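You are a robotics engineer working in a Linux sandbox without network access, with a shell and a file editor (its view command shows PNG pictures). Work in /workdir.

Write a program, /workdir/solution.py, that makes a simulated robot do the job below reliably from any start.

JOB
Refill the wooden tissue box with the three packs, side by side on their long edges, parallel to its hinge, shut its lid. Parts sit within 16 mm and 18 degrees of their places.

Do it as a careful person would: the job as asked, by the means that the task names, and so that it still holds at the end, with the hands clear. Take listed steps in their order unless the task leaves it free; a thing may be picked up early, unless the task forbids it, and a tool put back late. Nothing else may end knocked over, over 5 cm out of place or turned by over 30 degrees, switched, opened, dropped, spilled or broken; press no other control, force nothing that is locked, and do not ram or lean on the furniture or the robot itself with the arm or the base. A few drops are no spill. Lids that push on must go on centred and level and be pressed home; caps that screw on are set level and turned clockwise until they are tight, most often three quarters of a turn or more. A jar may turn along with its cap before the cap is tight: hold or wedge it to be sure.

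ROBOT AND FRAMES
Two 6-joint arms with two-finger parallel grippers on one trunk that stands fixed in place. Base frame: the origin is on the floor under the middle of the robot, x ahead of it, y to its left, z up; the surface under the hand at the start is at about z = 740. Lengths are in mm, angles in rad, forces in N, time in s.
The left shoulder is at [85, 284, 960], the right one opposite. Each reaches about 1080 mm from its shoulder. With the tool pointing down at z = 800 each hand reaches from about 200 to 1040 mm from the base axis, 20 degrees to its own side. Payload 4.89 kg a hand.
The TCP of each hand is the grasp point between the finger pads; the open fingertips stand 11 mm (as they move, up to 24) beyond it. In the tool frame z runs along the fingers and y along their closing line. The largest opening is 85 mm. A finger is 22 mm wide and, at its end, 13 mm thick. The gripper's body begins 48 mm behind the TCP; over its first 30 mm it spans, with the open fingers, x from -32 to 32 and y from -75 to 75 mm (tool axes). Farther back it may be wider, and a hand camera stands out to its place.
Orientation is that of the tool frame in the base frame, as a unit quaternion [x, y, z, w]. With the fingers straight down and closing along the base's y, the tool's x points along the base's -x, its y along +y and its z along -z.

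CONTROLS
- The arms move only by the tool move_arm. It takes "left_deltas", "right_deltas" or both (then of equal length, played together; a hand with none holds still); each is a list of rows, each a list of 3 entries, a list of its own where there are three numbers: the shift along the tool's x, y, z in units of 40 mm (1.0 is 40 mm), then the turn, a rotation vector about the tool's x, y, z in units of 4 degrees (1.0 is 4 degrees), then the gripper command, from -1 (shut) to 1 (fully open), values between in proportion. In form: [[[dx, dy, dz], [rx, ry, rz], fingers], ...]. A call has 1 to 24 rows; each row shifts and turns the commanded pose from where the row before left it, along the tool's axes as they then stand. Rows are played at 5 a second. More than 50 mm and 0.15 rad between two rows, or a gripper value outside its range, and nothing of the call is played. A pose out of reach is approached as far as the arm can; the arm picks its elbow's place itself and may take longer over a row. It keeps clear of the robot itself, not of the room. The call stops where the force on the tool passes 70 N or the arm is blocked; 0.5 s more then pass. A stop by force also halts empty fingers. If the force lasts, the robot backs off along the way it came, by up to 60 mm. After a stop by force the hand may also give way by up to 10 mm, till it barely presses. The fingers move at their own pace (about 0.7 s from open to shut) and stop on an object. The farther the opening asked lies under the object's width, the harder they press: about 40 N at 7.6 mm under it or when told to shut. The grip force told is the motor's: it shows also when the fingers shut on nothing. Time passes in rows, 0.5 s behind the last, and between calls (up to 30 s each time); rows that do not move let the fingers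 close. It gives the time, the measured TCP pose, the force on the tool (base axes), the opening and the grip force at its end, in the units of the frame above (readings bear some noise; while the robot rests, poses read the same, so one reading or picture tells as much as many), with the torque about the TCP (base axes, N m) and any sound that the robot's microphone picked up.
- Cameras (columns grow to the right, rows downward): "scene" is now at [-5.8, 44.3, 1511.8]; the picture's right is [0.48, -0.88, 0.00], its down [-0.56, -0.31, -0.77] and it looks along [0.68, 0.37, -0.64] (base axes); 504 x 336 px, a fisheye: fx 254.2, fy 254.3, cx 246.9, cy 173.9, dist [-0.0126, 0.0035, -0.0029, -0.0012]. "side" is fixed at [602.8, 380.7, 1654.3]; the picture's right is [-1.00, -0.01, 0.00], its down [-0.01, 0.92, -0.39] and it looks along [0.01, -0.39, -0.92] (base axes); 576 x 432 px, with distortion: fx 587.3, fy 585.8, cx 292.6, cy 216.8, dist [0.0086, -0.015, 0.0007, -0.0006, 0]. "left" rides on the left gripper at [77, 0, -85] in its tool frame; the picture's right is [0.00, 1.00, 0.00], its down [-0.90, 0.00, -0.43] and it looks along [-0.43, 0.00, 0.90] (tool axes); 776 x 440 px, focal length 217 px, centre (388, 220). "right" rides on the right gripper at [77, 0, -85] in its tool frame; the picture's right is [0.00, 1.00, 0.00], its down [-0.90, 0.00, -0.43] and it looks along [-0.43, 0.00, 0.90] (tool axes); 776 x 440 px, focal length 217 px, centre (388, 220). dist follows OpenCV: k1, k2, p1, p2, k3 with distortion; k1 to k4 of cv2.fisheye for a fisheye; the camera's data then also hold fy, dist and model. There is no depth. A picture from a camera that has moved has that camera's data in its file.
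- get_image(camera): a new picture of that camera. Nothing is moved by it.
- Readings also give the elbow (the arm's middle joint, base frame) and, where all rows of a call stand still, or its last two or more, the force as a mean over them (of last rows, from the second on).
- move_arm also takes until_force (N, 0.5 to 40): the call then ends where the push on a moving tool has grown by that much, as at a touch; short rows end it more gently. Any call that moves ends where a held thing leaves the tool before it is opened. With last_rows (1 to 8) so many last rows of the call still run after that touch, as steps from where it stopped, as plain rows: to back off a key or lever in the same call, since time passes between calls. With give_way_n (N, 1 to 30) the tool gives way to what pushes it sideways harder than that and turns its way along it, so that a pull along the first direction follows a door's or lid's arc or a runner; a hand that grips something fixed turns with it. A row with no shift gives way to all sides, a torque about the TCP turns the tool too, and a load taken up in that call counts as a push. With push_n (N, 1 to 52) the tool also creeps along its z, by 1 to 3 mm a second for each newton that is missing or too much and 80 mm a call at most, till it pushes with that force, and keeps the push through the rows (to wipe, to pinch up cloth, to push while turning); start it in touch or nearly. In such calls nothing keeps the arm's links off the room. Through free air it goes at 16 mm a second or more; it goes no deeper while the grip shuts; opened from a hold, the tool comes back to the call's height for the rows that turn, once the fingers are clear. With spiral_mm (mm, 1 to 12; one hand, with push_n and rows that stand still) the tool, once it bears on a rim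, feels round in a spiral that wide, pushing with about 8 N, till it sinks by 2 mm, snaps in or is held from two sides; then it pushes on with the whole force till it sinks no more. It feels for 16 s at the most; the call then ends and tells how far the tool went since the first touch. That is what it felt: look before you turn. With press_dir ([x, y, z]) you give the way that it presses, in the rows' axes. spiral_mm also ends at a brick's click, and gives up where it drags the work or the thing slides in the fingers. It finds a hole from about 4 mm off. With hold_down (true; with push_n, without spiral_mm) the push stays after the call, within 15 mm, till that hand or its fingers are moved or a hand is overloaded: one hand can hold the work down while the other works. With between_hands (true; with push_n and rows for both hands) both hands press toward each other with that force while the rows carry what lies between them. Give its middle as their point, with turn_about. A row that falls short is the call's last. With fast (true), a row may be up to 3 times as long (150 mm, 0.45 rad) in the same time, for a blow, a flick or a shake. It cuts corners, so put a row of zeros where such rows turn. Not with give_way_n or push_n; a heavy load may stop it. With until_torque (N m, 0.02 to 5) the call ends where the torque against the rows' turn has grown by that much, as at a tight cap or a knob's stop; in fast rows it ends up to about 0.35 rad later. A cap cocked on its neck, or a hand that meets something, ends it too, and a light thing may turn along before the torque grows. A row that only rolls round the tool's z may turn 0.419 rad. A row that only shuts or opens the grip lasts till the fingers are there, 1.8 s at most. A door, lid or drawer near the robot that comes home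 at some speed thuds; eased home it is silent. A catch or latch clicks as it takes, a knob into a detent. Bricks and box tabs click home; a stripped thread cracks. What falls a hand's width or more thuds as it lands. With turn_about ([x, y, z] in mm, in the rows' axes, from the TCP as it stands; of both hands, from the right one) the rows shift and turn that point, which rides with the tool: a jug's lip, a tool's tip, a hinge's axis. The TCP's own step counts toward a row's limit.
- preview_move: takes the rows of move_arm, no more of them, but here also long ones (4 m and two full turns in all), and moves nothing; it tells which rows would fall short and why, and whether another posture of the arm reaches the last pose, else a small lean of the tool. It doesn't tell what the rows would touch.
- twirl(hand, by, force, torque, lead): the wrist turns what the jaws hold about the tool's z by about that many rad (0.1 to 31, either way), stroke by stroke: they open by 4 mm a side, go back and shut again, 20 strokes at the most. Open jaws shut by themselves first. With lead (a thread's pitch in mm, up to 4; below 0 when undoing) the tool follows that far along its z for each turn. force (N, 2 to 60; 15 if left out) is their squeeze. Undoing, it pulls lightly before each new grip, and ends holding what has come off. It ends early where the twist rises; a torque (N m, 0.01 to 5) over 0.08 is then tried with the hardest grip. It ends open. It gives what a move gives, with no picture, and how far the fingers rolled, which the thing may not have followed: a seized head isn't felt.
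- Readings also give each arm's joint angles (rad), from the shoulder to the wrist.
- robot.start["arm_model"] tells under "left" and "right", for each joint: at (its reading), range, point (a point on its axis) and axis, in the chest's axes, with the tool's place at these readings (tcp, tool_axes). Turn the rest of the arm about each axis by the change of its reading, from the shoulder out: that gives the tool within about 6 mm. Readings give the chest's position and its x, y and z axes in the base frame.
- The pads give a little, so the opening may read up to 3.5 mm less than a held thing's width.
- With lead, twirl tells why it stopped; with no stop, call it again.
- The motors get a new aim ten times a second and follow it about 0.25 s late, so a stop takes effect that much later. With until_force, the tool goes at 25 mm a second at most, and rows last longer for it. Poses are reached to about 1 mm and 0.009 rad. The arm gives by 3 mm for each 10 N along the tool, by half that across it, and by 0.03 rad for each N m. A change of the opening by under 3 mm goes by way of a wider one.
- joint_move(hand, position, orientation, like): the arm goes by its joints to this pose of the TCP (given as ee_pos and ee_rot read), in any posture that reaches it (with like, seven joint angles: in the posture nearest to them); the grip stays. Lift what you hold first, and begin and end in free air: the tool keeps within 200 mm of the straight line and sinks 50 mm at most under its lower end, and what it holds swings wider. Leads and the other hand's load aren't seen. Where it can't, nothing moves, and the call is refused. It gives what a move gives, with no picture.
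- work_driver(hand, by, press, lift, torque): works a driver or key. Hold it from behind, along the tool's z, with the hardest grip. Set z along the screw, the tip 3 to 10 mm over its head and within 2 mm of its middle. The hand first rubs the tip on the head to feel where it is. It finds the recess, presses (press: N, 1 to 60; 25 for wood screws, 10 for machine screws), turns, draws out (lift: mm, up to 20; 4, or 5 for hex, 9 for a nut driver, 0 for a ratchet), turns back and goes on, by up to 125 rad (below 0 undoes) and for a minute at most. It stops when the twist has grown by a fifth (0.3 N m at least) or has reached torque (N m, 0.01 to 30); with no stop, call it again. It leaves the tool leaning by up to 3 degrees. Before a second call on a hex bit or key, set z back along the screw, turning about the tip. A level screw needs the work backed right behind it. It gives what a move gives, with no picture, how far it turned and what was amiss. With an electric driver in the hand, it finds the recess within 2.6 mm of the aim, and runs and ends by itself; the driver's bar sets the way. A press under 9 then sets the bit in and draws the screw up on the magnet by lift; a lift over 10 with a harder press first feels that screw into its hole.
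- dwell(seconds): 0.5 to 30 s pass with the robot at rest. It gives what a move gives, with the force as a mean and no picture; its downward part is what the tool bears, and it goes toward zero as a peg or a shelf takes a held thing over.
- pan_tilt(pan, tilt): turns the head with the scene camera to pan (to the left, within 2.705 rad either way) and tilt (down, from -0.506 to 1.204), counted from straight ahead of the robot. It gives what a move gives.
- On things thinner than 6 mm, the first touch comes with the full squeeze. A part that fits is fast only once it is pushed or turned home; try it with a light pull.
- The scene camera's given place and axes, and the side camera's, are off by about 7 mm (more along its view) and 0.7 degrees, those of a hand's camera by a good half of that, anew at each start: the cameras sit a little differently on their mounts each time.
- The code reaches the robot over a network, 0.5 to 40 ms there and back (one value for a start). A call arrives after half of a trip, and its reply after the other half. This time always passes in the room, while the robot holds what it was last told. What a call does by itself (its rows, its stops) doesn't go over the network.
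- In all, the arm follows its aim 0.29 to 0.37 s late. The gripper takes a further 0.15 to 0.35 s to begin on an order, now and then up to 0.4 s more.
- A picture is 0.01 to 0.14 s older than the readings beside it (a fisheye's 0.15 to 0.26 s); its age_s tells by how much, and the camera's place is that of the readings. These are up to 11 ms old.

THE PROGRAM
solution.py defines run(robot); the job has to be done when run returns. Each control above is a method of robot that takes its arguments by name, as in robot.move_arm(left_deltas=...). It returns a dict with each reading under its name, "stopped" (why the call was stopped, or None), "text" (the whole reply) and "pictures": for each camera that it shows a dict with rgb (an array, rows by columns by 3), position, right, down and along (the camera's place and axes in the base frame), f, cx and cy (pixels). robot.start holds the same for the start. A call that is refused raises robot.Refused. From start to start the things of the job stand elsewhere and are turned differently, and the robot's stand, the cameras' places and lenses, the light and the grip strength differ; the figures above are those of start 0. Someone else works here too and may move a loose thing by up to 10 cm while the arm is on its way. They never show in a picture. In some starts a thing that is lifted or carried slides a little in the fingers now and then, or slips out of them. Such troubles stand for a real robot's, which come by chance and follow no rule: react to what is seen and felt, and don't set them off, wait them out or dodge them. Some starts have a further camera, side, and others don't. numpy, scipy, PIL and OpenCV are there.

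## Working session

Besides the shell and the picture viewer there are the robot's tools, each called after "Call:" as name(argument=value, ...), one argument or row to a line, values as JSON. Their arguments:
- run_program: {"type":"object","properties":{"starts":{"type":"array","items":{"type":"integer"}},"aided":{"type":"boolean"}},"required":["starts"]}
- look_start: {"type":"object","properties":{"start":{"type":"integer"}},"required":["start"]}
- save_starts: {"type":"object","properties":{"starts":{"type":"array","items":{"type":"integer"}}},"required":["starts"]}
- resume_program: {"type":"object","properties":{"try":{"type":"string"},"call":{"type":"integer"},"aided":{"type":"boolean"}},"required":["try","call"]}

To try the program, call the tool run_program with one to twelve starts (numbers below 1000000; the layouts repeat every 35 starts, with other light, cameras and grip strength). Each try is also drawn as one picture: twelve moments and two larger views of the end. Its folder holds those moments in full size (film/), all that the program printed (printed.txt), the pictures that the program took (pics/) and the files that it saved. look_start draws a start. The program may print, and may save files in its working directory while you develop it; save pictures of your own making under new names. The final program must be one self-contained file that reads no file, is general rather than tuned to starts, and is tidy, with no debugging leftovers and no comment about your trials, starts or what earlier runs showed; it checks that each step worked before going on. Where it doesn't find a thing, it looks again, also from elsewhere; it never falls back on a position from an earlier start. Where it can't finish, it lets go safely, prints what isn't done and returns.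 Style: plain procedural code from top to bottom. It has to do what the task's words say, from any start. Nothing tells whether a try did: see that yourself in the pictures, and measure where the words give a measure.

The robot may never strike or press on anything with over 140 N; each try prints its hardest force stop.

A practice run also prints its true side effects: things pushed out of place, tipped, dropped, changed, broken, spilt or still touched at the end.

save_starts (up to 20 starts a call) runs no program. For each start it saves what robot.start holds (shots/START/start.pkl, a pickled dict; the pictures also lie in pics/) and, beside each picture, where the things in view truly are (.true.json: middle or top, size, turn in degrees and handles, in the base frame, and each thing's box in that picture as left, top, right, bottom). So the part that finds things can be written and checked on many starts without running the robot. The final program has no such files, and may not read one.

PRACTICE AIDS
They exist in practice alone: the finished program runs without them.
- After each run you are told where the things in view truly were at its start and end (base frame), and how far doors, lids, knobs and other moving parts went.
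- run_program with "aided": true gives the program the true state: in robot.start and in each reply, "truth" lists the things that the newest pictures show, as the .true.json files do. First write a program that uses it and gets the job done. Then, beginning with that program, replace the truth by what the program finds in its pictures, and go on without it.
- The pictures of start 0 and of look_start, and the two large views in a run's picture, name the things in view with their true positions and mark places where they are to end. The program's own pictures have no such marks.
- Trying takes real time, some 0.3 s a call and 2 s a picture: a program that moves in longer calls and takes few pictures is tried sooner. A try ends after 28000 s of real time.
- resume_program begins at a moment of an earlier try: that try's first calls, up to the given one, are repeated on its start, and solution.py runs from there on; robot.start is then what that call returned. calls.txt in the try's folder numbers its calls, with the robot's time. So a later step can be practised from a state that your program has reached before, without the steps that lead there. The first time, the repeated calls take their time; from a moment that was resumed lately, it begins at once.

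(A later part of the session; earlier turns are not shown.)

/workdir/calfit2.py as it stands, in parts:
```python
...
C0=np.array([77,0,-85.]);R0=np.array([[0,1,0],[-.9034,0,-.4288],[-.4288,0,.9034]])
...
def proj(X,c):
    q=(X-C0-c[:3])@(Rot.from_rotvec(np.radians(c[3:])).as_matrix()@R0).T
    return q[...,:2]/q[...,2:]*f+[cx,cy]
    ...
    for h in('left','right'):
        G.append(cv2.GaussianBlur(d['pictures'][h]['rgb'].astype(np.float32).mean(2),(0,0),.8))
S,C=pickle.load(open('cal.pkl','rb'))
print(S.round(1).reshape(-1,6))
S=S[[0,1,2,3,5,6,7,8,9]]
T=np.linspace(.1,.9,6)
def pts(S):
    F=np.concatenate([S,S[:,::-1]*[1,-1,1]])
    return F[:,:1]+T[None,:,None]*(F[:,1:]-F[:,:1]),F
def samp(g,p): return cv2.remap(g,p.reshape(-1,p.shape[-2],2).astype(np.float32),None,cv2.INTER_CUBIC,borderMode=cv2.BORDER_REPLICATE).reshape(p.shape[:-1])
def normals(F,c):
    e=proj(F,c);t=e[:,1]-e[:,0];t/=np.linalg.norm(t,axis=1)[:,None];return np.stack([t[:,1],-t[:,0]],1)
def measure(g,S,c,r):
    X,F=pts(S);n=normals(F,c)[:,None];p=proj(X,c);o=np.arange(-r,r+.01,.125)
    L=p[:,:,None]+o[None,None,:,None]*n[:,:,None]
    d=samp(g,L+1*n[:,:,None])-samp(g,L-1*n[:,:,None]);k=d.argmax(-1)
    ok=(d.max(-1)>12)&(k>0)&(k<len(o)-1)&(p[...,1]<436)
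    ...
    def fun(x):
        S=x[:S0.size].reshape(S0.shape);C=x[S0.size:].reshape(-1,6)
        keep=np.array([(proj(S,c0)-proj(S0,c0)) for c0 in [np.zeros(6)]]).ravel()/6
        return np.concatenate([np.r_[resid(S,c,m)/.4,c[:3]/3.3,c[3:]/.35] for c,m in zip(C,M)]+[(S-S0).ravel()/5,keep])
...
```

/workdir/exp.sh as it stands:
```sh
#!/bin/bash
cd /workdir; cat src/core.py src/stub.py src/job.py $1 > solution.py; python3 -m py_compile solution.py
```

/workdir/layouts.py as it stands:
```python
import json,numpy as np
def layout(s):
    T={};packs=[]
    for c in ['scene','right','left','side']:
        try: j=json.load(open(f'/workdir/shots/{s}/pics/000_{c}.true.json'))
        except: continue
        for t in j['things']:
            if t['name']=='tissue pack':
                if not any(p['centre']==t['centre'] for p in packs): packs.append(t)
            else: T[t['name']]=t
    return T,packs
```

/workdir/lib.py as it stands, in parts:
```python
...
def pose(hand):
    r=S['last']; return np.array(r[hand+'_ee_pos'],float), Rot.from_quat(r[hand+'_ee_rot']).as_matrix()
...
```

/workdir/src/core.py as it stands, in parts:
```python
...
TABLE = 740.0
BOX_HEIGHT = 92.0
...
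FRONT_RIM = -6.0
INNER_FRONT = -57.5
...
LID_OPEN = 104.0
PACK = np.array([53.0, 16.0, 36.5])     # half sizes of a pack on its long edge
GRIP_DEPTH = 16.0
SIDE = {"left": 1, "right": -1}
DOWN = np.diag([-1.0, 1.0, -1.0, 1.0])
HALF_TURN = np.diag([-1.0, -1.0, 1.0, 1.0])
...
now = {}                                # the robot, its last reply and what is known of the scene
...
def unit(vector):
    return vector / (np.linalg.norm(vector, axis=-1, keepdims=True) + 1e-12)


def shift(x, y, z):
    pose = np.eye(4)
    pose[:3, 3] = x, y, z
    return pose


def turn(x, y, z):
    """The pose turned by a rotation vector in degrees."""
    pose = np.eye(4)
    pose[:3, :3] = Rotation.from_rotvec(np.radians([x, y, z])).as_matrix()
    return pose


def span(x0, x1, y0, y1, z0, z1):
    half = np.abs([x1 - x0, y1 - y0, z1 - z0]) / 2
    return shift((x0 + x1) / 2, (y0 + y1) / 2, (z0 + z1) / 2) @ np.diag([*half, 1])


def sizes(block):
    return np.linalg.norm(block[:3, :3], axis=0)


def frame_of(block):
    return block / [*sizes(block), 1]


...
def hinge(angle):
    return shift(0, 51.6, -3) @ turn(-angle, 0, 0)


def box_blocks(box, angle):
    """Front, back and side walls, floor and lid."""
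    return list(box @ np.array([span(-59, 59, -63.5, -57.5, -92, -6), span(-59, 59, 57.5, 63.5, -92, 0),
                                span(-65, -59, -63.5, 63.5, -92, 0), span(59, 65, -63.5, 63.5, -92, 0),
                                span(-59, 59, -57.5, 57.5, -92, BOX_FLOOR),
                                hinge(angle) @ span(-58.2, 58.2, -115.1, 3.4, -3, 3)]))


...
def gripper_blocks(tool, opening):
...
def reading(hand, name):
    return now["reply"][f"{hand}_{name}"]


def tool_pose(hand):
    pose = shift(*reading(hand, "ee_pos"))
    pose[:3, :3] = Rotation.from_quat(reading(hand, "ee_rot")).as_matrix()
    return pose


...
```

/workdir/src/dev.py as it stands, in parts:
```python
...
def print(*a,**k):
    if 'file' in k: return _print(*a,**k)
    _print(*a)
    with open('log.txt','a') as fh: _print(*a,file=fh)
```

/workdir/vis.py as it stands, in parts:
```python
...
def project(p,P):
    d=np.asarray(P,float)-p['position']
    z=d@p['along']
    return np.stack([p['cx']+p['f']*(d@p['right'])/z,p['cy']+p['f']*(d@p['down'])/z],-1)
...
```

View /workdir/pics/a.png

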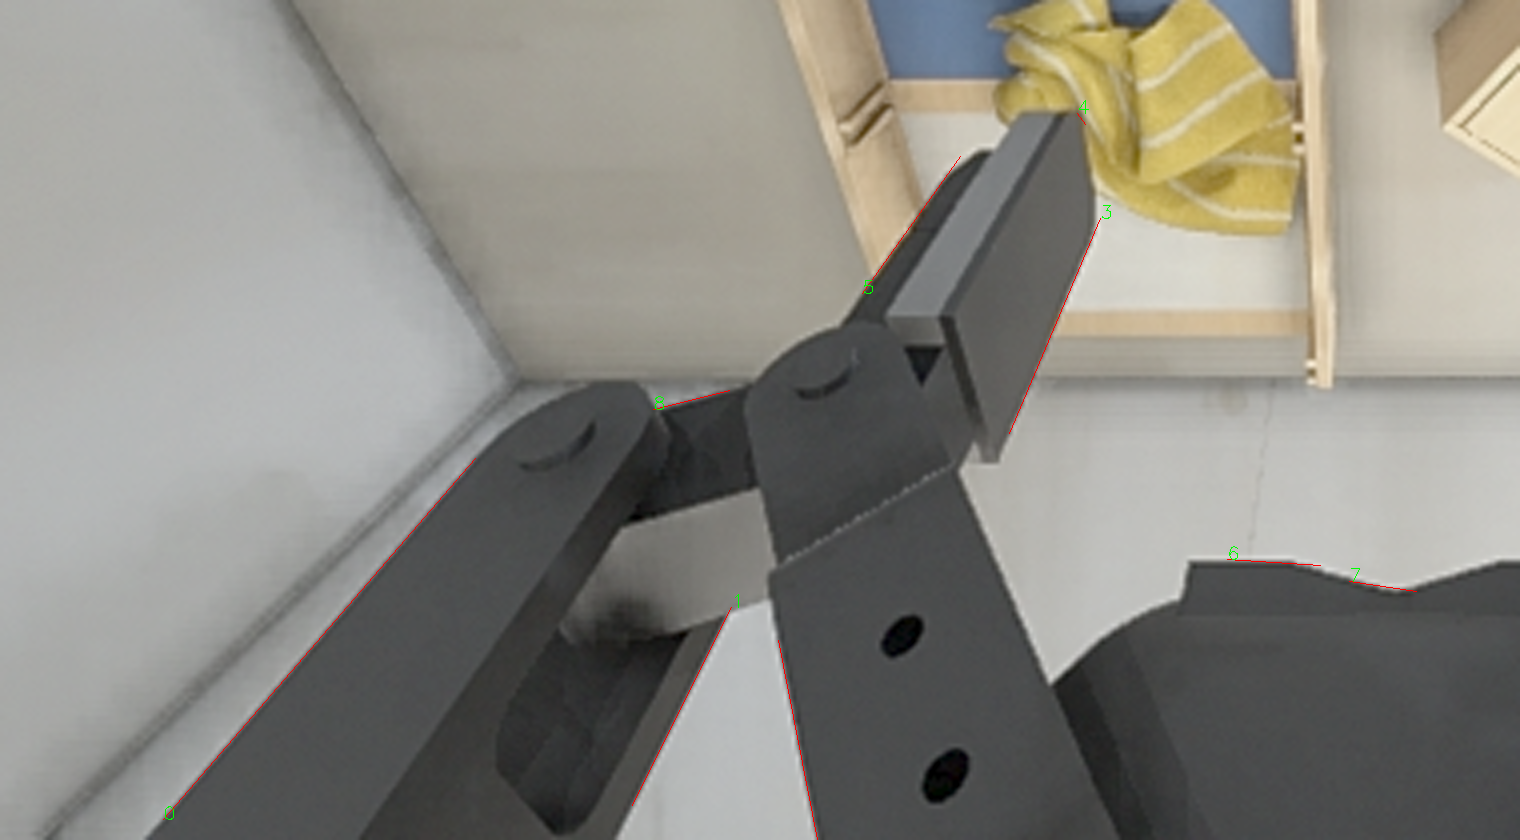

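```bash
cd /workdir && python3 - <<'E'
s=open('calfit2.py').read()
s=s.replace("S=S[[0,1,2,3,5,6,7,8,9]]","""S=S[[0,1,2,3,5,6,7,8,9]]
cr=C[15]
def back(px,x):
    px=(np.array(px)+.5)/4-.5+[40,230]
    d=np.array([(px[0]-cx)/f,(px[1]-cy)/f,1])@(Rot.from_rotvec(np.radians(cr[3:])).as_matrix()@R0);o=C0+cr[:3]
    return o+d*(x-o[0])/d[0]
S[4]=back((1026,112),11),back((1070,112),11)
S[5]=back((858,303),7.5),back((945,180),7.5)
S[6]=back((1200,562),11),back((1285,562),11)
S[7]=back((1320,567),11),back((1385,588),11)
S=np.r_[S,[[back((965,485),-18),back((1045,668),-18)]]]
""")
s=s.replace("keep=np.array([(proj(S,c0)-proj(S0,c0)) for c0 in [np.zeros(6)]]).ravel()/6","keep=np.r_[(proj(S,np.zeros(6))-proj(S0,np.zeros(6))).ravel()/2,(S[3,:,1]+42.55)*30,(S[4,0]-S[4,1])[[0,2]]*10,(S[6,0]-S[6,1])[[0,2]]*10]")
open('calfit2.py','w').write(s)
E
time python3 calfit2.py
```

```text
[[ 12.6 -70.8 -64.9  12.7 -73.5 -43.3]
 [-10.  -61.  -42.1 -12.1 -60.8 -55.2]
 [ 17.8 -29.7 -68.5  17.9 -38.  -58.7]
 [-10.2 -42.6   7.8 -10.5 -42.6 -24.8]
 [-11.  -42.5  11.4 -11.  -42.5  11.4]
 [ 10.2 -45.5   7.6   8.9 -40.3   9.4]
 [  7.9 -55.7 -22.1   7.4 -55.7  -0.1]
 [ 10.9 -12.4 -50.   10.8  -5.5 -50.4]
 [ 10.7  -3.2 -51.3  12.3   1.5 -53.1]
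 [  7.7 -67.  -35.1   7.8 -61.4 -33.1]
 [ 25.4 -10.4 -58.7  29.1  -9.1 -60.4]
 [ 26.7  -0.8 -58.6  29.5   2.  -60. ]]
0 1402.460577514014 rms [0.23 0.26 0.19 0.26 0.55 0.27 0.11 0.29 0.4  1.48] ok [0.84 0.79 0.54 0.98 0.91 1.   0.98 0.98 0.97 0.31]
1 1184.9921956256358 rms [0.2  0.25 0.21 0.24 0.39 0.24 0.12 0.19 0.25 0.5 ] ok [0.84 0.79 0.54 0.97 0.88 0.99 0.98 0.98 0.97 0.85]
2 1119.9725496570102 rms [0.2  0.25 0.22 0.24 0.37 0.24 0.12 0.19 0.25 0.35] ok [0.84 0.79 0.53 0.97 0.88 0.99 0.98 0.98 0.97 0.92]
[[ 12.77 -70.69 -64.92  12.95 -73.29 -43.38]
 [-10.45 -61.55 -41.82 -11.21 -60.21 -55.51]
 [ 18.01 -29.51 -68.59  18.18 -37.8  -58.81]
 [ -9.98 -42.55   7.59 -10.12 -42.55 -25.04]
 [ 11.09 -47.82   6.69  10.97 -43.38   6.62]
 [  8.29 -55.35 -23.14   7.73 -55.67  -3.26]
 [ 11.03 -14.37 -50.11  11.02  -8.1  -50.11]
 [ 11.12  -5.46 -50.79  11.04  -0.66 -52.05]
 [  8.14 -66.66 -35.28   8.03 -61.28 -33.21]
 [ 17.62 -31.89 -47.7   17.92 -22.19 -59.06]]
[-0.22  0.26 -0.16  0.   -0.04  0.  ] [3.02 2.47 4.21 0.24 0.25 0.28] [ 8.2  5.8 11.1  0.6  0.5  0.6]
real	0m37.577s
user	0m36.378s
sys	0m1.372s
```

View /workdir/pics/a.png

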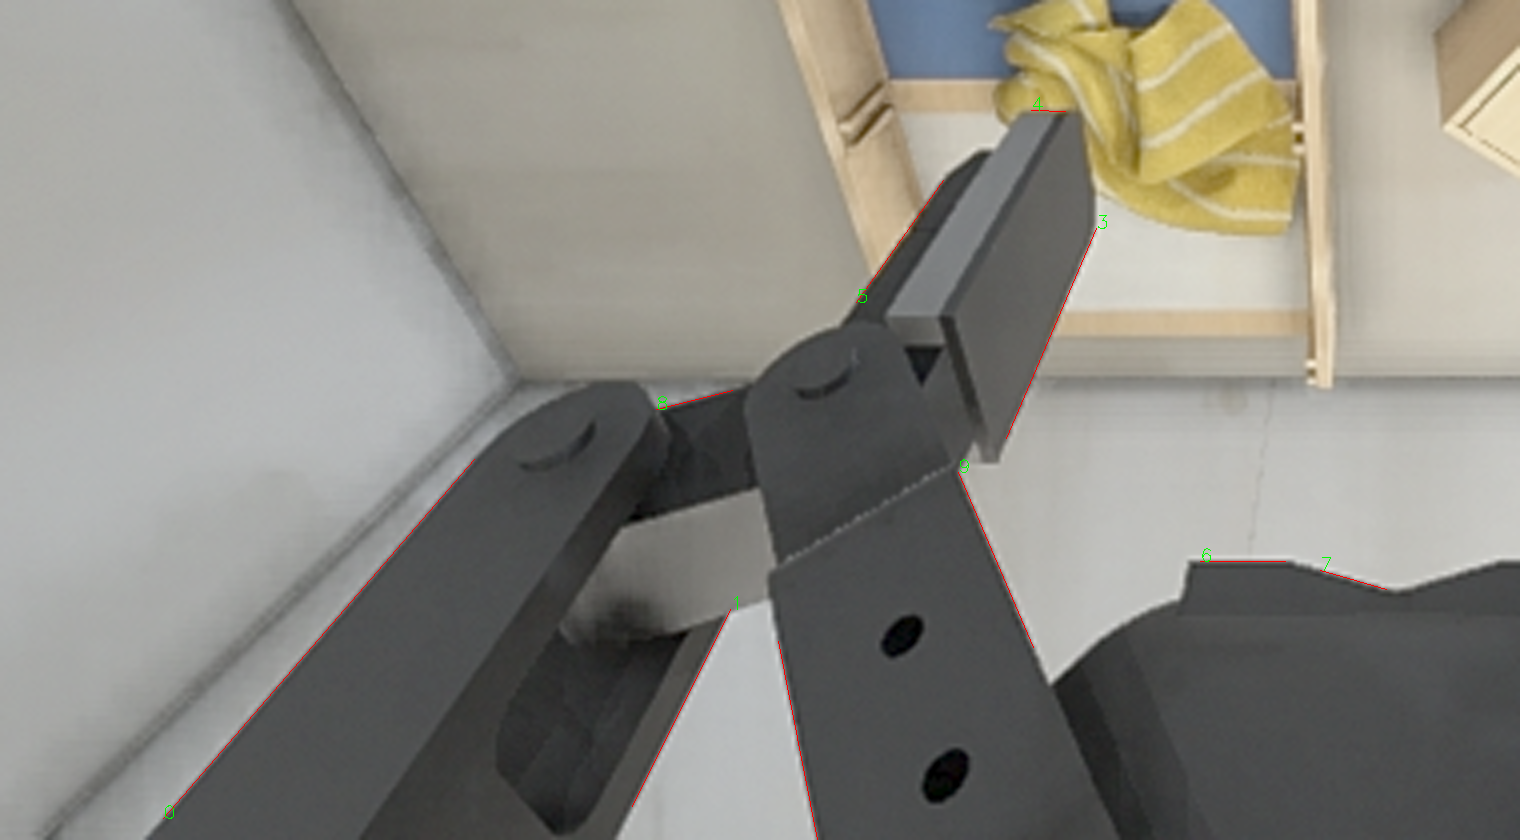

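```bash
cd /workdir && cat > src/see.py <<'E'


# ---------------------------------------------------------------- pictures

def apply(pose, points):
    return points @ pose[..., :3, :3].swapaxes(-1, -2) + pose[..., None, :3, 3]


def project(lens, points):
    """Pixels of the points, for any number of 3x4 projections."""
    local = lens.astype(np.float32) @ np.vstack([points.T, np.ones(len(points))]).astype(np.float32)
    return (local[..., :2, :] / np.maximum(local[..., 2:, :], 1e-3)).swapaxes(-1, -2)


def sample(image, pixels, method=cv2.INTER_LINEAR):
    rows = np.ascontiguousarray(pixels.reshape(-1, *pixels.shape[-2:]))
    return cv2.remap(image, rows, None, method).reshape(pixels.shape[:-1] + image.shape[2:])


def first_hit(origins, rays, blocks):
    """At what multiple of each ray from its origin the first block is met."""
    nearest = np.full(rays.shape[:-1], np.inf, np.float32)
    for inverse in map(np.linalg.inv, blocks):
        start = apply(inverse, origins).astype(np.float32)
        slowness = 1 / (rays @ inverse[:3, :3].T + 1e-9).astype(np.float32)
        middle, half = np.moveaxis(-start * slowness, -1, 0), np.moveaxis(np.abs(slowness), -1, 0)
        enter, leave = np.maximum.reduce(list(middle - half)), np.minimum.reduce(list(middle + half))
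        nearest = np.where((enter < leave) & (enter > 0), np.minimum(nearest, enter), nearest)
    return nearest


def covered(view, blocks):
    """The view, with what lies behind the blocks marked as hidden."""
    rows, columns = np.indices(view["depth"].shape) * 4
    rays = np.dstack([columns, rows, np.ones_like(rows)]) @ np.linalg.inv(view["lens"][:, :3]).T
    return {**view, "depth": np.minimum(view["depth"], first_hit(view["place"][None], rays, blocks))}


def look(hand):
    """A picture of the hand's camera, with maps of how much each pixel looks like band, paper and wood."""
    picture = now["robot"].get_image(camera=hand)["pictures"][hand]
    camera = shift(*picture["position"])
    camera[:3, :3] = np.column_stack([picture["right"], picture["down"], picture["along"]])
    camera = camera @ now["mount"][hand]
    inner = np.array([[picture["f"], 0, picture["cx"] - 0.5], [0, picture["f"], picture["cy"] - 0.5], [0, 0, 1]])
    rgb = picture["rgb"].astype(np.float32)
    logs = np.log(cv2.GaussianBlur(rgb, (0, 0), 1.0) + 10)
    light = logs.mean(2)
    plain = (np.ptp(logs, axis=2) < 0.3) & (light > np.median(light)) & (rgb.max(2) < 250)
    logs -= np.median(logs[plain], axis=0)
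    red, green, blue = np.moveaxis(logs, 2, 0)
    band = np.clip((green - np.maximum(red, blue) - 0.11) / 0.05, -1, 1)
    wood = np.clip(np.minimum(red - blue - 0.16, red - green + 0.03) / 0.06, -1, 1)
    paper = np.clip(np.minimum(0.22 - np.ptp(logs, axis=2), logs.mean(2) + 1.0) / 0.06, -1, 0.25)
    view = dict(rgb=rgb, place=camera[:3, 3], lens=inner @ np.linalg.inv(camera)[:3], f=picture["f"], logs=logs,
                stuff=np.dstack([band, paper, wood]), blurred={},
                depth=np.full((rgb.shape[0] // 4, rgb.shape[1] // 4), 1e4, np.float32))
    return covered(view, gripper_blocks(tool_pose(hand), reading(hand, "opening")))


def slopes(image, sigma):
    """Column and row slopes, scaled so that a step shows with its height."""
    smooth = cv2.GaussianBlur(image, (0, 0), sigma)
    return [cv2.Scharr(smooth, -1, *order, scale=np.hypot(sigma, 0.9) * 2.5 / 32) for order in ((1, 0), (0, 1))]


def blurred(view, sigma):
    """The picture's edge tensor and its maps at this blur, in pixels."""
    level = int(np.clip(np.round(2 * np.log2(sigma)), -1, 7))
    if level not in view["blurred"]:
        across, down = slopes(view["rgb"], 2 ** (level / 2))
        tensor = np.dstack([(a * b).mean(2) for a, b in ((across, across), (across, down), (down, down))])
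        view["blurred"][level] = tensor, cv2.GaussianBlur(view["stuff"], (0, 0), 2 ** (level / 2))
    return view["blurred"][level]


# ---------------------------------------------------------------- models and their fit

def pieces(*lines, step=11.0):
    """Polylines cut into short pieces, as pairs of end points."""
    cuts = [np.linspace(a, b, int(np.linalg.norm(np.subtract(a, b)) / step) + 2)
            for line in lines for a, b in zip(line, line[1:])]
    return np.concatenate([np.stack([cut[:-1], cut[1:]], 1) for cut in cuts])


def edges_of(block, chosen=range(12)):
    corners = itertools.combinations(itertools.product((-1, 1), repeat=3), 2)
    edges = np.array([pair for pair in corners if np.abs(np.subtract(*pair)).sum() == 2])
    return pieces(*apply(block, edges[list(chosen)]))


def patches_of(block, counts):
    """Small patches all over the block: their middles, and their outward normals scaled by area."""
    middles, normals = [], []
    for axis, side in itertools.product(range(3), (-1, 1)):
        ticks = [[side] if i == axis else (2 * np.arange(n) + 1) / n - 1 for i, n in enumerate(counts)]
        face = list(itertools.product(*ticks))
        area = 4 * np.prod(np.delete(sizes(block), axis)) / len(face)
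        middles += face
        normals += [side * area * frame_of(block)[:3, axis]] * len(face)
    return apply(block, np.array(middles)), np.array(normals)


def pack_model():
    body = np.diag([*PACK, 1])
    ring = [(y * PACK[1], z * PACK[2]) for y, z in ((-1, -1), (-1, 1), (1, 1), (1, -1), (-1, -1))]
    edges = np.concatenate([edges_of(body), pieces(*[[(x, y, z) for y, z in ring] for x in (-BAND, BAND)])])
    middles, normals = patches_of(body, (8, 3, 4))
    return dict(edges=edges, middles=middles, normals=normals, solids=[body],
                stuff=np.eye(3)[np.where(np.abs(middles[:, 0]) < BAND, 0, 1)])


def box_model(angle):
    lid = box_blocks(np.eye(4), angle)[-1]
    body = span(-65, 65, -63.5, 63.5, -BOX_HEIGHT, FRONT_RIM if angle else 0)
    oval = np.linspace(0, 2 * np.pi, 19)
    hole = [np.column_stack([33.5 * np.cos(oval), 20.5 * np.sin(oval) - 54.9, z + 0 * oval]) for z in (3, -3)]
    middles, normals = patches_of(body, (5, 5, 3))
    bare = (middles[:, 2] < FRONT_RIM - 1) | (np.abs(middles[:, :2]).max(1) > 40) & (angle == 0)
    if angle == 0:
        edges = [edges_of(body), pieces(*[[(-59, y, 0), (59, y, 0)] for y in (55, 57.5)])]
    else:
        rims = [[(-x, -63.5, 0), (-x, y, 0), (x, y, 0), (x, -63.5, 0)] for x, y in ((65, 63.5), (59, 57.5))]
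        front = [[(-59, y, FRONT_RIM), (59, y, FRONT_RIM)] for y in (-63.5, INNER_FRONT)]
        lower = edges_of(body)
        edges = [lower[lower[..., 2].min(1) < FRONT_RIM - 1], pieces(*rims, *front), edges_of(lid)]
    edges.append(apply(hinge(angle), pieces(hole[angle > 50])))
    return dict(edges=np.concatenate(edges), middles=middles[bare], normals=normals[bare], solids=[body, lid],
                stuff=np.tile([0, 0, 1], (bare.sum(), 1)))


def in_sight(view, poses, points, solids):
    """For each pose: the points' pixels, their rays from the camera, and weights that are zero where hidden."""
    eyes = apply(np.linalg.inv(poses), view["place"][None])
    lenses = view["lens"] @ poses
    pixels, depth = project(lenses, points), lenses[:, 2, :3] @ points.T + lenses[:, 2, 3:]
    free = first_hit(eyes, points - eyes, solids) > 0.995
    free &= (depth > 20) & (sample(view["depth"], pixels / 4, cv2.INTER_NEAREST) > depth - 3)
    return points - eyes, free


def evidence(view, model, poses, blur):
    """How well the picture bears out the model at rows of nearby poses, and the most that it could, by row."""
    leading, lenses = poses[:, 0], view["lens"] @ poses
    scale = view["f"] / np.median(np.linalg.norm(leading[:, :3, 3] - view["place"], axis=1)) * 1.15
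    tensor, stuff = blurred(view, blur * scale)
    middles = model["edges"].mean(1)
    along = project(lenses[:, 0], model["edges"][:, 1]) - project(lenses[:, 0], model["edges"][:, 0])
    lengths = np.linalg.norm(along, axis=-1).clip(0, 14 * scale) / scale
    lengths = lengths * in_sight(view, leading, middles, model["solids"])[1]
    x, y = np.moveaxis(unit(along), -1, 0)
    form = np.stack([y * y - 3 * x * x, -8 * x * y, x * x - 3 * y * y], -1)
    step = np.einsum("knmc,kmc->knm", sample(tensor, project(lenses, middles), cv2.INTER_CUBIC), form)
    score = np.einsum("knm,km->kn", np.log1p(np.sqrt(step.clip(0)) / 6) - 0.6, lengths)
    rays, free = in_sight(view, leading, model["middles"], model["solids"])
    areas = -(unit(rays) * model["normals"]).sum(-1).clip(None, 0) * free / 12
    score += np.einsum("knmc,kmc->kn", sample(stuff, project(lenses, model["middles"])),
                       areas[..., None] * model["stuff"])
    return score, lengths.sum(1)


def nudges(steps):
    """Poses from rows of three shifts and three turns in degrees."""
    poses = np.zeros(steps.shape[:-1] + (4, 4))
    turns = Rotation.from_rotvec(np.radians(steps[..., 3:]).reshape(-1, 3)).as_matrix()
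    poses[..., :3, :3], poses[..., :3, 3], poses[..., 3, 3] = turns.reshape(*steps.shape[:-1], 3, 3), steps[..., :3], 1
    return poses


def search(score, starts, spread, blurs, count=48, stiffness=0.0):
    """Random search about each start, drawing in on its best tries. Returns the poses and their scores."""
    random, spread = np.random.default_rng(0), np.array(spread, float)
    centres = np.zeros((len(starts), 1, 6))
    tries = random.normal(size=(len(starts), count, 6))
    for blur in blurs:
        tries[:, :1] = centres
        values = score(starts[:, None] @ nudges(tries * spread), blur) - stiffness * (tries ** 2 * (spread > 0)).sum(-1)
        best = np.take_along_axis(tries, np.argsort(-values)[:, :count // 5, None], 1)
        scatter, centres = best - centres, best.mean(1, keepdims=True)
        tries = centres + random.normal(size=(len(starts), count, count // 5)) @ scatter / np.sqrt(count // 5)
    poses = starts[:, None] @ nudges(centres * spread)
    return poses[:, 0], score(poses, blurs[-1])[:, 0]


def scorer(views, model):
    return lambda poses, blur: sum(evidence(view, model, poses, blur)[0] for view in views)


def likeliest(score, poses, blur, count):
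    """The best of many poses, leaving out those much like a better one."""
    values = np.concatenate([score(poses[i:i + 1000, None], blur)[:, 0] for i in range(0, len(poses), 1000)])
    poses, chosen = poses[np.argsort(-values)], []
    while len(poses) and len(chosen) < count:
        chosen.append(poses[0])
        poses = poses[np.linalg.norm((poses - poses[0]) * [45, 45, 45, 1], axis=(1, 2)) > 18]
    return np.array(chosen)


def spread_over(places, turns):
    poses = np.repeat(np.array(turns)[None], len(places), 0)
    poses[..., :3, 3] += places[:, None]
    return poses.reshape(-1, 4, 4)


def grid(x0, x1, y0, y1, z, step):
    return np.array(list(itertools.product(np.arange(x0, x1, step), np.arange(y0, y1, step), [z])))


def calibrate(hand):
    """Find how the camera sits on its mount from the outline of the open gripper."""
    view, tool = look(hand), tool_pose(hand)
    camera = shift(*view["place"]) @ shift(*-tool[:3, 3]) @ tool
    outline = np.concatenate([OUTLINE, OUTLINE[:, ::-1] * [1, -1, 1]])
    points = apply(np.linalg.inv(camera) @ tool, np.linspace(outline[:, 0], outline[:, 1], 5).reshape(-1, 3))
    along = unit(np.subtract(*[project(view["lens"] @ tool, outline[:, end]) for end in (1, 0)]))
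    outward = np.tile(along[:, ::-1] * [1, -1], (5, 1))

    def score(poses, blur):
        field = np.dstack(slopes(view["rgb"].mean(2), blur))
        rise = (sample(field, project(view["lens"] @ camera @ poses, points), cv2.INTER_CUBIC) * outward).sum(-1)
        return np.arcsinh(rise / 20).sum(-1)

    starts = likeliest(score, spread_over(np.mgrid[-12:13:2, -12:13:2, -14:15:2].reshape(3, -1).T, [np.eye(4)]), 3, 1)
    poses, _ = search(score, starts, [3, 3, 3, 0.3, 0.3, 0.3], [2] * 4 + [1] * 20, 200, 0.15)
    axes = unit(view["lens"][2, :3])
    return poses[0], camera
E
python3 - <<'E'
import pickle,numpy as np
S,C=pickle.load(open('/workdir/cal2.pkl','rb'))
for s in S.round(1).reshape(-1,6): print(list(map(float,s)))
E
```

```text
[12.8, -70.7, -64.9, 12.9, -73.3, -43.4]
[-10.4, -61.6, -41.8, -11.2, -60.2, -55.5]
[18.0, -29.5, -68.6, 18.2, -37.8, -58.8]
[-10.0, -42.6, 7.6, -10.1, -42.5, -25.0]
[11.1, -47.8, 6.7, 11.0, -43.4, 6.6]
[8.3, -55.3, -23.1, 7.7, -55.7, -3.3]
[11.0, -14.4, -50.1, 11.0, -8.1, -50.1]
[11.1, -5.5, -50.8, 11.0, -0.7, -52.1]
[8.1, -66.7, -35.3, 8.0, -61.3, -33.2]
[17.6, -31.9, -47.7, 17.9, -22.2, -59.1]
```

```bash
cd /workdir && python3 - <<'E'
s=open('src/see.py').read()
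s=s[:s.index('def calibrate(hand):')]
s=s.replace('''    camera = camera @ now["mount"][hand]
''','''    tool = tool_pose(hand)
    camera = tool @ now["mount"][hand] @ np.linalg.inv(tool) @ camera
''').replace("gripper_blocks(tool_pose(hand), reading(hand, \"opening\")))","gripper_blocks(tool, reading(hand, \"opening\")))")
s+='''def calibrate(hand):
    """Find how the camera sits on its mount, from the outline of the open gripper."""
    view, tool = look(hand), tool_pose(hand)
    eye = apply(np.linalg.inv(tool), view["place"][None])[0]
    lens = view["lens"] @ tool @ shift(*eye)
    outline = np.concatenate([OUTLINE, OUTLINE[:, ::-1] * [1, -1, 1]]) - eye
    points = np.linspace(outline[:, 0], outline[:, 1], 7)[1:-1].reshape(-1, 3)
    outward = np.tile(unit(project(lens, outline[:, 1]) - project(lens, outline[:, 0]))[:, ::-1] * [1, -1], (5, 1))
    fields = {blur: np.dstack(slopes(view["rgb"].mean(2), blur)) for blur in (1, 3)}

    def score(poses, blur):
        rise = (sample(fields[blur], project(lens @ poses, points), cv2.INTER_CUBIC) * outward).sum(-1)
        return np.arcsinh(rise / 20).sum(-1)

    start = likeliest(score, spread_over(np.mgrid[-12:13:2, -12:13:2, -16:17:2].reshape(3, -1).T, [np.eye(4)]), 3, 1)
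    poses, _ = search(score, start, [3, 3, 3, 0.3, 0.3, 0.3], [3] * 3 + [1] * 20, 200, 0.1)
    now["mount"][hand] = shift(*eye) @ np.linalg.inv(poses[0]) @ shift(*-eye)


def quality(views, model, pose):
    """The score for each millimetre of edge in sight."""
    scores, lengths = zip(*[evidence(view, model, pose[None, None], FINE) for view in views])
    return float(np.sum(scores) / (np.sum(lengths) + 60))


def fit_box(views, starts, angle):
    """The best box pose near the starts, with its lid's angle and its score."""
    poses, scores = search(scorer(views, box_model(angle)), starts, [5, 5, 0, 0, 0, 4], [4, 3, 2, 2, 1.4, 1.4])
    pose = poses[np.argmax(scores)]
    for blur, changes in ((2.5, np.arange(-48, 49, 3)), (FINE, np.arange(-3, 3.1, 0.5))):
        angles = np.unique(np.clip(angle + changes, 0, LID_OPEN + 2))
        angles = angles[(angles == 0) | (angles > 2)]
        angle = max(angles, key=lambda a: scorer(views, box_model(a))(pose[None, None], blur))
        (pose,), (score,) = search(scorer(views, box_model(angle)), pose[None], [1.5, 1.5, 0, 0, 0, 1], [FINE] * 8)
    return score, pose, angle


def locate_box(views):
    """Update the box and its lid from the views. Returns whether it was found."""
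    if now["box"] is None:
        places = grid(500, 1200, -500, 500, TABLE + BOX_HEIGHT, 9)
        ring = apply(np.array([turn(0, 0, a) for a in range(0, 360, 30)]), np.array([[46, 0, 0]]))
        wood = [np.mean([sample(view["stuff"], project(view["lens"], places + offset)[:, None])[:, 0, 2]
                         for offset in ring], 0) for view in views]
        poses = spread_over(places[np.argsort(-np.max(wood, 0))[:120]], [turn(0, 0, a) for a in range(0, 360, 10)])
        angles = [0]
    else:
        poses = now["box"] @ spread_over(grid(-120, 121, -120, 121, 0, 12), [turn(0, 0, a) for a in range(-40, 41, 10)])
        angles = [0, 100]
    fits = []
    for angle in angles:
        starts = likeliest(scorer(views, box_model(angle, 30)), poses, 5, 4)
        fits.append(fit_box(views, np.concatenate([starts, starts @ HALF_TURN]), angle))
    _, pose, angle = max(fits, key=lambda fit: fit[0])
    now["q"] = quality(views, box_model(angle), pose)
    if now["q"] < 0.5:
        return False
    now.update(box=pose, lid=float(angle))
    return True
'''
s=s.replace("def pieces(*lines, step=11.0):","def pieces(lines, step):")
s=s.replace("def edges_of(block, chosen=range(12)):","def edges_of(block):").replace("    return pieces(*apply(block, edges[list(chosen)]))","    return list(apply(block, edges))")
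a=s.index('def pack_model');b=s.index('def in_sight')
s=s[:a]+'''def pack_model(step=11):
    body = np.diag([*PACK, 1])
    ring = [(y * PACK[1], z * PACK[2]) for y, z in ((-1, -1), (-1, 1), (1, 1), (1, -1), (-1, -1))]
    lines = edges_of(body) + [[(x, y, z) for y, z in ring] for x in (-BAND, BAND)]
    middles, normals = patches_of(body, (8, 3, 4))
    return dict(edges=pieces(lines, step), middles=middles, normals=normals, solids=[body],
                stuff=np.eye(3)[np.where(np.abs(middles[:, 0]) < BAND, 0, 1)])


def box_model(angle, step=11):
    lid = box_blocks(np.eye(4), angle)[-1]
    body = span(-65, 65, -63.5, 63.5, -BOX_HEIGHT, FRONT_RIM if angle else 0)
    oval = np.linspace(0, 2 * np.pi, 200 // step)
    hole = np.column_stack([33.5 * np.cos(oval), 20.5 * np.sin(oval) - 54.9, np.full_like(oval, -3 if angle > 50 else 3)])
    lines = [apply(hinge(angle), hole)]
    if angle == 0:
        lines += edges_of(body) + [[(-59, y, 0), (59, y, 0)] for y in (55, 57.5)]
    else:
        lines += edges_of(lid) + [edge for edge in edges_of(body) if edge[:, 2].min() < FRONT_RIM - 1]
        lines += [[(-x, -63.5, 0), (-x, y, 0), (x, y, 0), (x, -63.5, 0)] for x, y in ((65, 63.5), (59, 57.5))]
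        lines += [[(-59, y, FRONT_RIM), (59, y, FRONT_RIM)] for y in (-63.5, INNER_FRONT)]
    middles, normals = patches_of(body, (4, 4, 2))
    bare = (middles[:, 2] < FRONT_RIM - 1) | (np.abs(middles[:, :2]).max(1) > 40) & (angle == 0)
    return dict(edges=pieces(lines, step), middles=middles[bare], normals=normals[bare] / 4, solids=[body, lid],
                stuff=np.tile([0, 0, 1], (bare.sum(), 1)))


'''+s[b:]
s=s.replace("lengths = np.linalg.norm(along, axis=-1).clip(0, 14 * scale) / scale\n    lengths = lengths * in_sight(view, leading, middles, model[\"solids\"])[1]",
"rays, free = in_sight(view, leading, middles, model[\"solids\"])\n    lengths = np.linalg.norm(np.cross(unit(rays), model[\"edges\"][:, 1] - model[\"edges\"][:, 0]), axis=-1) * free")
open('src/see.py','w').write(s)
c=open('src/core.py').read()
c=c.replace('GRIP_DEPTH = 16.0\n','''BAND = 13.0                             # half the width of its green band
GRIP_DEPTH = 16.0
FINE = 1.0                              # the finest blur, in mm, at which pictures are compared with models
OUTLINE = np.array([                    # straight edges of one half of the open gripper, in the tool frame
    [12.8, -70.7, -64.9, 12.9, -73.3, -43.4], [-10.4, -61.6, -41.8, -11.2, -60.2, -55.5],
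    [18.0, -29.5, -68.6, 18.2, -37.8, -58.8], [-10.0, -42.55, 7.6, -10.1, -42.55, -25.0],
    [11.0, -47.8, 6.6, 11.0, -43.4, 6.6], [8.3, -55.3, -23.1, 7.7, -55.7, -3.3],
    [11.0, -14.4, -50.1, 11.0, -8.1, -50.1], [11.1, -5.5, -50.8, 11.0, -0.7, -52.1],
    [8.1, -66.7, -35.3, 8.0, -61.3, -33.2], [17.6, -31.9, -47.7, 17.9, -22.2, -59.1]]).reshape(-1, 2, 3)
''')
open('src/core.py','w').write(c)
E
cat > off.py <<'E'
"""offline harness"""
import pickle,glob,time,sys,json
exec(open('/workdir/src/core.py').read()+open('/workdir/src/see.py').read())
np.set_printoptions(suppress=True,linewidth=200,precision=1)
class Fake:
    pics={}
    def get_image(self,camera): return {'pictures':self.pics}
now.update(robot=Fake(),reply={},box=None,lid=0.,packs=[],stowed=[],mount={h:np.eye(4) for h in SIDE})
def feed(d):
    h=d['hand'];Fake.pics[h]=d['pic']
    now['reply'].update({h+'_ee_pos':d['tool'][:3,3],h+'_ee_rot':Rotation.from_matrix(d['tool'][:3,:3]).as_quat(),h+'_opening':d['opening']})
    return h
def shot(k):
    d=pickle.load(open(f'/workdir/shots/{k}/start.pkl','rb'));Fake.pics=d['pictures'];now['reply']=d
    now.update(box=None,lid=0.,packs=[],stowed=[],mount={h:np.eye(4) for h in SIDE})
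def true_things(things):
    box=None;lid=None;packs=[]
    for t in things:
        if t['name']=='wooden tissue box': box=shift(*t['centre'][:2],832)@turn(0,0,t['yaw'])
        if t['name']=='tissue box lid': lid=t['now']
        if t['name']=='tissue pack': packs.append(t)
    return box,lid,packs
def six(p): return np.r_[p[:3,3],Rotation.from_matrix(p[:3,:3]).as_rotvec(degrees=True)]
def draw(view,items,crop=None,z=2):
    im=cv2.resize(view['rgb'][...,::-1].astype(np.uint8),None,fx=z,fy=z,interpolation=cv2.INTER_CUBIC)
    for model,pose,col in items:
        free=in_sight(view,pose[None],model['edges'].mean(1),model['solids'])[1][0]
        for e in model['edges'][free]:
            p=((project(view['lens']@pose,e)+.5)*z-.5)*16
            cv2.line(im,tuple(map(int,p[0])),tuple(map(int,(p[0]+p[1]*1.5)/2.5)),col,1,cv2.LINE_AA,4)
    return im if crop is None else im[crop[2]*z:crop[3]*z,crop[0]*z:crop[1]*z]
def tile(ims,n,name='pics/a.png'):
    ims=list(ims)
    while len(ims)%n: ims.append(ims[0]*0)
    cv2.imwrite('/workdir/'+name,np.vstack([np.hstack(ims[i:i+n]) for i in range(0,len(ims),n)]))
E
cat > t1.py <<'E'
exec(open('off.py').read())
from layouts import layout
S,C=pickle.load(open('cal2.pkl','rb'))
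D=[]
for k in range(35):
    shot(k);t=time.time()
    for i,h in enumerate(SIDE):
        calibrate(h);m=shift(-77,0,85)@now['mount'][h]@shift(77,0,-85);D.append(six(m)[:3]-C[2*k+i,:3])
    t1=time.time();ok=locate_box([look(h) for h in SIDE])
    box=true_things(layout(k)[0].values())[0]
    print(k,D[-2],D[-1],ok,round(now['q'],2),six(np.linalg.inv(box)@now['box']) if ok else '',now['lid'],round(t1-t,1),round(time.time()-t1,1))
print(np.std(D,0))
E
python3 t1.py
```

```text
0 [ 0.2 -0.2 -0.3] [-0.2 -0.1 -0.2] True 1.22 [ 0.5 -0.3  0.   0.   0.  -0.2] 2.5 0.5 1.2
1 [ 0.   0.1 -0.3] [ 0.6  0.1 -0.5] True 1.01 [ 0.5 -2.1  0.   0.   0.  -1.5] 3.0 0.4 1.2
2 [ 0.1 -0.2 -0.4] [ 0.4  0.3 -0.9] True 1.29 [ 1.1 -0.5  0.   0.   0.  -1.1] 3.0 0.4 1.3
3 [-0.  -0.1 -0.2] [ 0.3  0.5 -0.4] True 1.39 [0.3 1.5 0.  0.  0.  1.4] 5.5 0.4 1.2
4 [ 0.4  0.1 -0.3] [-0.3 -0.2 -0.6] True 1.11 [-1.7 -0.2  0.   0.   0.  -0.1] 3.0 0.4 1.3
5 [ 0.5  0.2 -0.3] [-0.4 -0.1 -0.5] True 1.24 [0.4 0.2 0.  0.  0.  0.5] 2.5 0.4 1.3
6 [ 0.5 -0.2 -0.6] [-0.2 -0.1 -0.8] True 1.01 [-0.7  0.1  0.   0.   0.  -0.2] 2.5 0.4 1.2
7 [-0.2 -0.  -0.3] [ 0.5 -0.1 -0.4] True 1.24 [ 1.3 -0.2  0.   0.   0.  -0.2] 2.5 0.4 1.3
8 [ 0.1 -0.1 -0.4] [ 0.1  0.4 -0.8] True 0.97 [0.1 0.6 0.  0.  0.  0. ] 0.0 0.4 1.2
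9 [ 0.1  0.  -0.6] [ 0.4 -0.2 -0.4] True 1.22 [ 0.4 -0.3  0.   0.   0.   0.7] 2.5 0.4 1.3
10 [ 0.6  0.5 -0.4] [-0.1 -0.3 -0.7] True 0.97 [-0.  -1.3  0.   0.   0.   0.4] 2.5 0.4 1.2
11 [ 0.6 -0.1 -0.3] [-0.6 -0.  -0.6] True 0.79 [  4.1  -5.8   0.   -0.   -0.  -90.1] 2.5 0.4 1.4
12 [-0.2  0.7 -0.6] [ 0.3 -0.  -0.5] True 1.22 [ 1.4  2.1  0.   0.   0.  -0. ] 2.5 0.4 1.3
13 [ 0.2 -0.  -0.6] [ 0.7 -0.1 -0.3] False 0.29  0.0 0.4 1.3
14 [ 0.3 -1.4 -1.1] [ 0.2  0.4 -0.3] True 1.32 [ 1.6  0.   0.   0.   0.  -0. ] 2.5 0.4 1.2
15 [-0.1  0.3 -1.7] [-0.2 -0.  -0.5] True 1.31 [ 2.6 -1.2  0.   0.   0.   0.1] 0.0 0.4 1.3
16 [ 0.1 -0.4 -0.6] [-0.3  0.1 -1.1] True 0.96 [ 2.  -0.8  0.   0.   0.  -0.5] 3.0 0.4 1.3
17 [-0.  -0.3 -0.4] [ 0.3  0.8 -0.4] True 1.46 [ 1.6  0.6  0.   0.   0.  -0.3] 0.0 0.4 1.3
18 [ 0.2 -0.2 -0.6] [-0.   0.  -0.3] True 1.2 [-1.1  0.1  0.   0.   0.   0.2] 2.5 0.4 1.3
19 [ 0.7 -0.2 -0.5] [-0.5 -0.1 -0.6] True 1.37 [-2.   0.5  0.   0.   0.   0.6] 3.0 0.4 1.4
20 [ 0.2 -0.1 -0.9] [-0.2  0.7 -0.9] True 0.85 [-4.2 -1.3  0.   0.   0.   0.2] 2.5 0.4 1.3
21 [ 0.5 -0.2 -0.4] [-0.3  0.1 -0.5] True 1.1 [0.5 0.1 0.  0.  0.  0.8] 2.5 0.4 1.3
22 [ 0.3  0.4 -0.1] [ 0.5 -0.5 -0.7] True 0.58 [ 294.6 -270.7    0.     0.     0.    47.3] 0.0 0.4 1.2
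23 [-0.2  0.1 -0.4] [ 0.6 -0.5 -0.7] True 1.37 [-0.5  0.7  0.   0.   0.  -0. ] 2.5 0.4 1.4
24 [ 0.  -0.  -0.4] [ 0.1  0.2 -0.8] True 0.97 [-1.6 -0.6  0.   0.   0.   1.9] 2.5 0.4 1.3
25 [ 0.5 -0.  -0.4] [-0.3 -0.1 -0.8] True 1.32 [-3.3 -0.3  0.   0.   0.  -0.8] 0.0 0.4 1.3
26 [-0.2 -0.3 -0.2] [ 0.4  1.1 -0.8] True 1.77 [ 0.2 -2.6  0.   0.   0.   0.5] 0.0 0.4 1.3
27 [ 0.3 -0.  -0.6] [ 0.  -0.2 -0.6] True 1.43 [-1.6 -1.1  0.   0.   0.   0.8] 2.5 0.4 1.3
28 [ 0.   0.5 -0.6] [ 0.9  0.1 -0.4] False 0.4  0.0 0.4 1.3
29 [-0.1  0.  -0.4] [ 0.3 -0.5 -0.7] True 1.31 [ 0.6 -0.3  0.   0.   0.   0.3] 2.5 0.4 1.4
30 [ 0.6 -0.4 -0.1] [-0.3 -0.8 -0.7] True 0.92 [-1.6  1.1  0.   0.   0.  -0.6] 2.5 0.4 1.3
31 [ 0.1 -0.3 -0.3] [ 0.2  0.1 -0.5] True 0.88 [ 4.8 -2.9  0.   0.   0.   1.8] 2.5 0.4 1.4
32 [ 0.  -0.2 -0.4] [ 0.5  0.1 -0.3] False 0.34  0.0 0.5 1.3
33 [-0.  -0.4 -0.7] [-0.4  0.1 -0.8] True 1.29 [ 3.6 -2.5  0.   0.   0.   0.4] 0.0 0.6 1.5
34 [-0.3 -0.1 -0.9] [ 0.3  0.2 -0.7] True 0.88 [3.3 0.7 0.  0.  0.  0. ] 2.5 0.4 1.2
[0.3 0.4 0.3]
```

```bash
cd /workdir && cat > t2.py <<'E'
exec(open('off.py').read())
ims=[]
for k in (13,22,28,32,12):
    shot(k)
    for h in ('right',):
        v=look(h);s=v['stuff']
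        m=np.dstack([(s[...,1]+1)/1.25*120,(s[...,0]+1)*127,(s[...,2]+1)*127]).astype(np.uint8)
        m[cv2.resize(v['depth'],(776,440),interpolation=0)<500]//=2
        ims+=[v['rgb'][60:400,:,::-1].astype(np.uint8),m[60:400]]
tile(ims,2)
E
python3 t2.py
```

```text
(no output)
```

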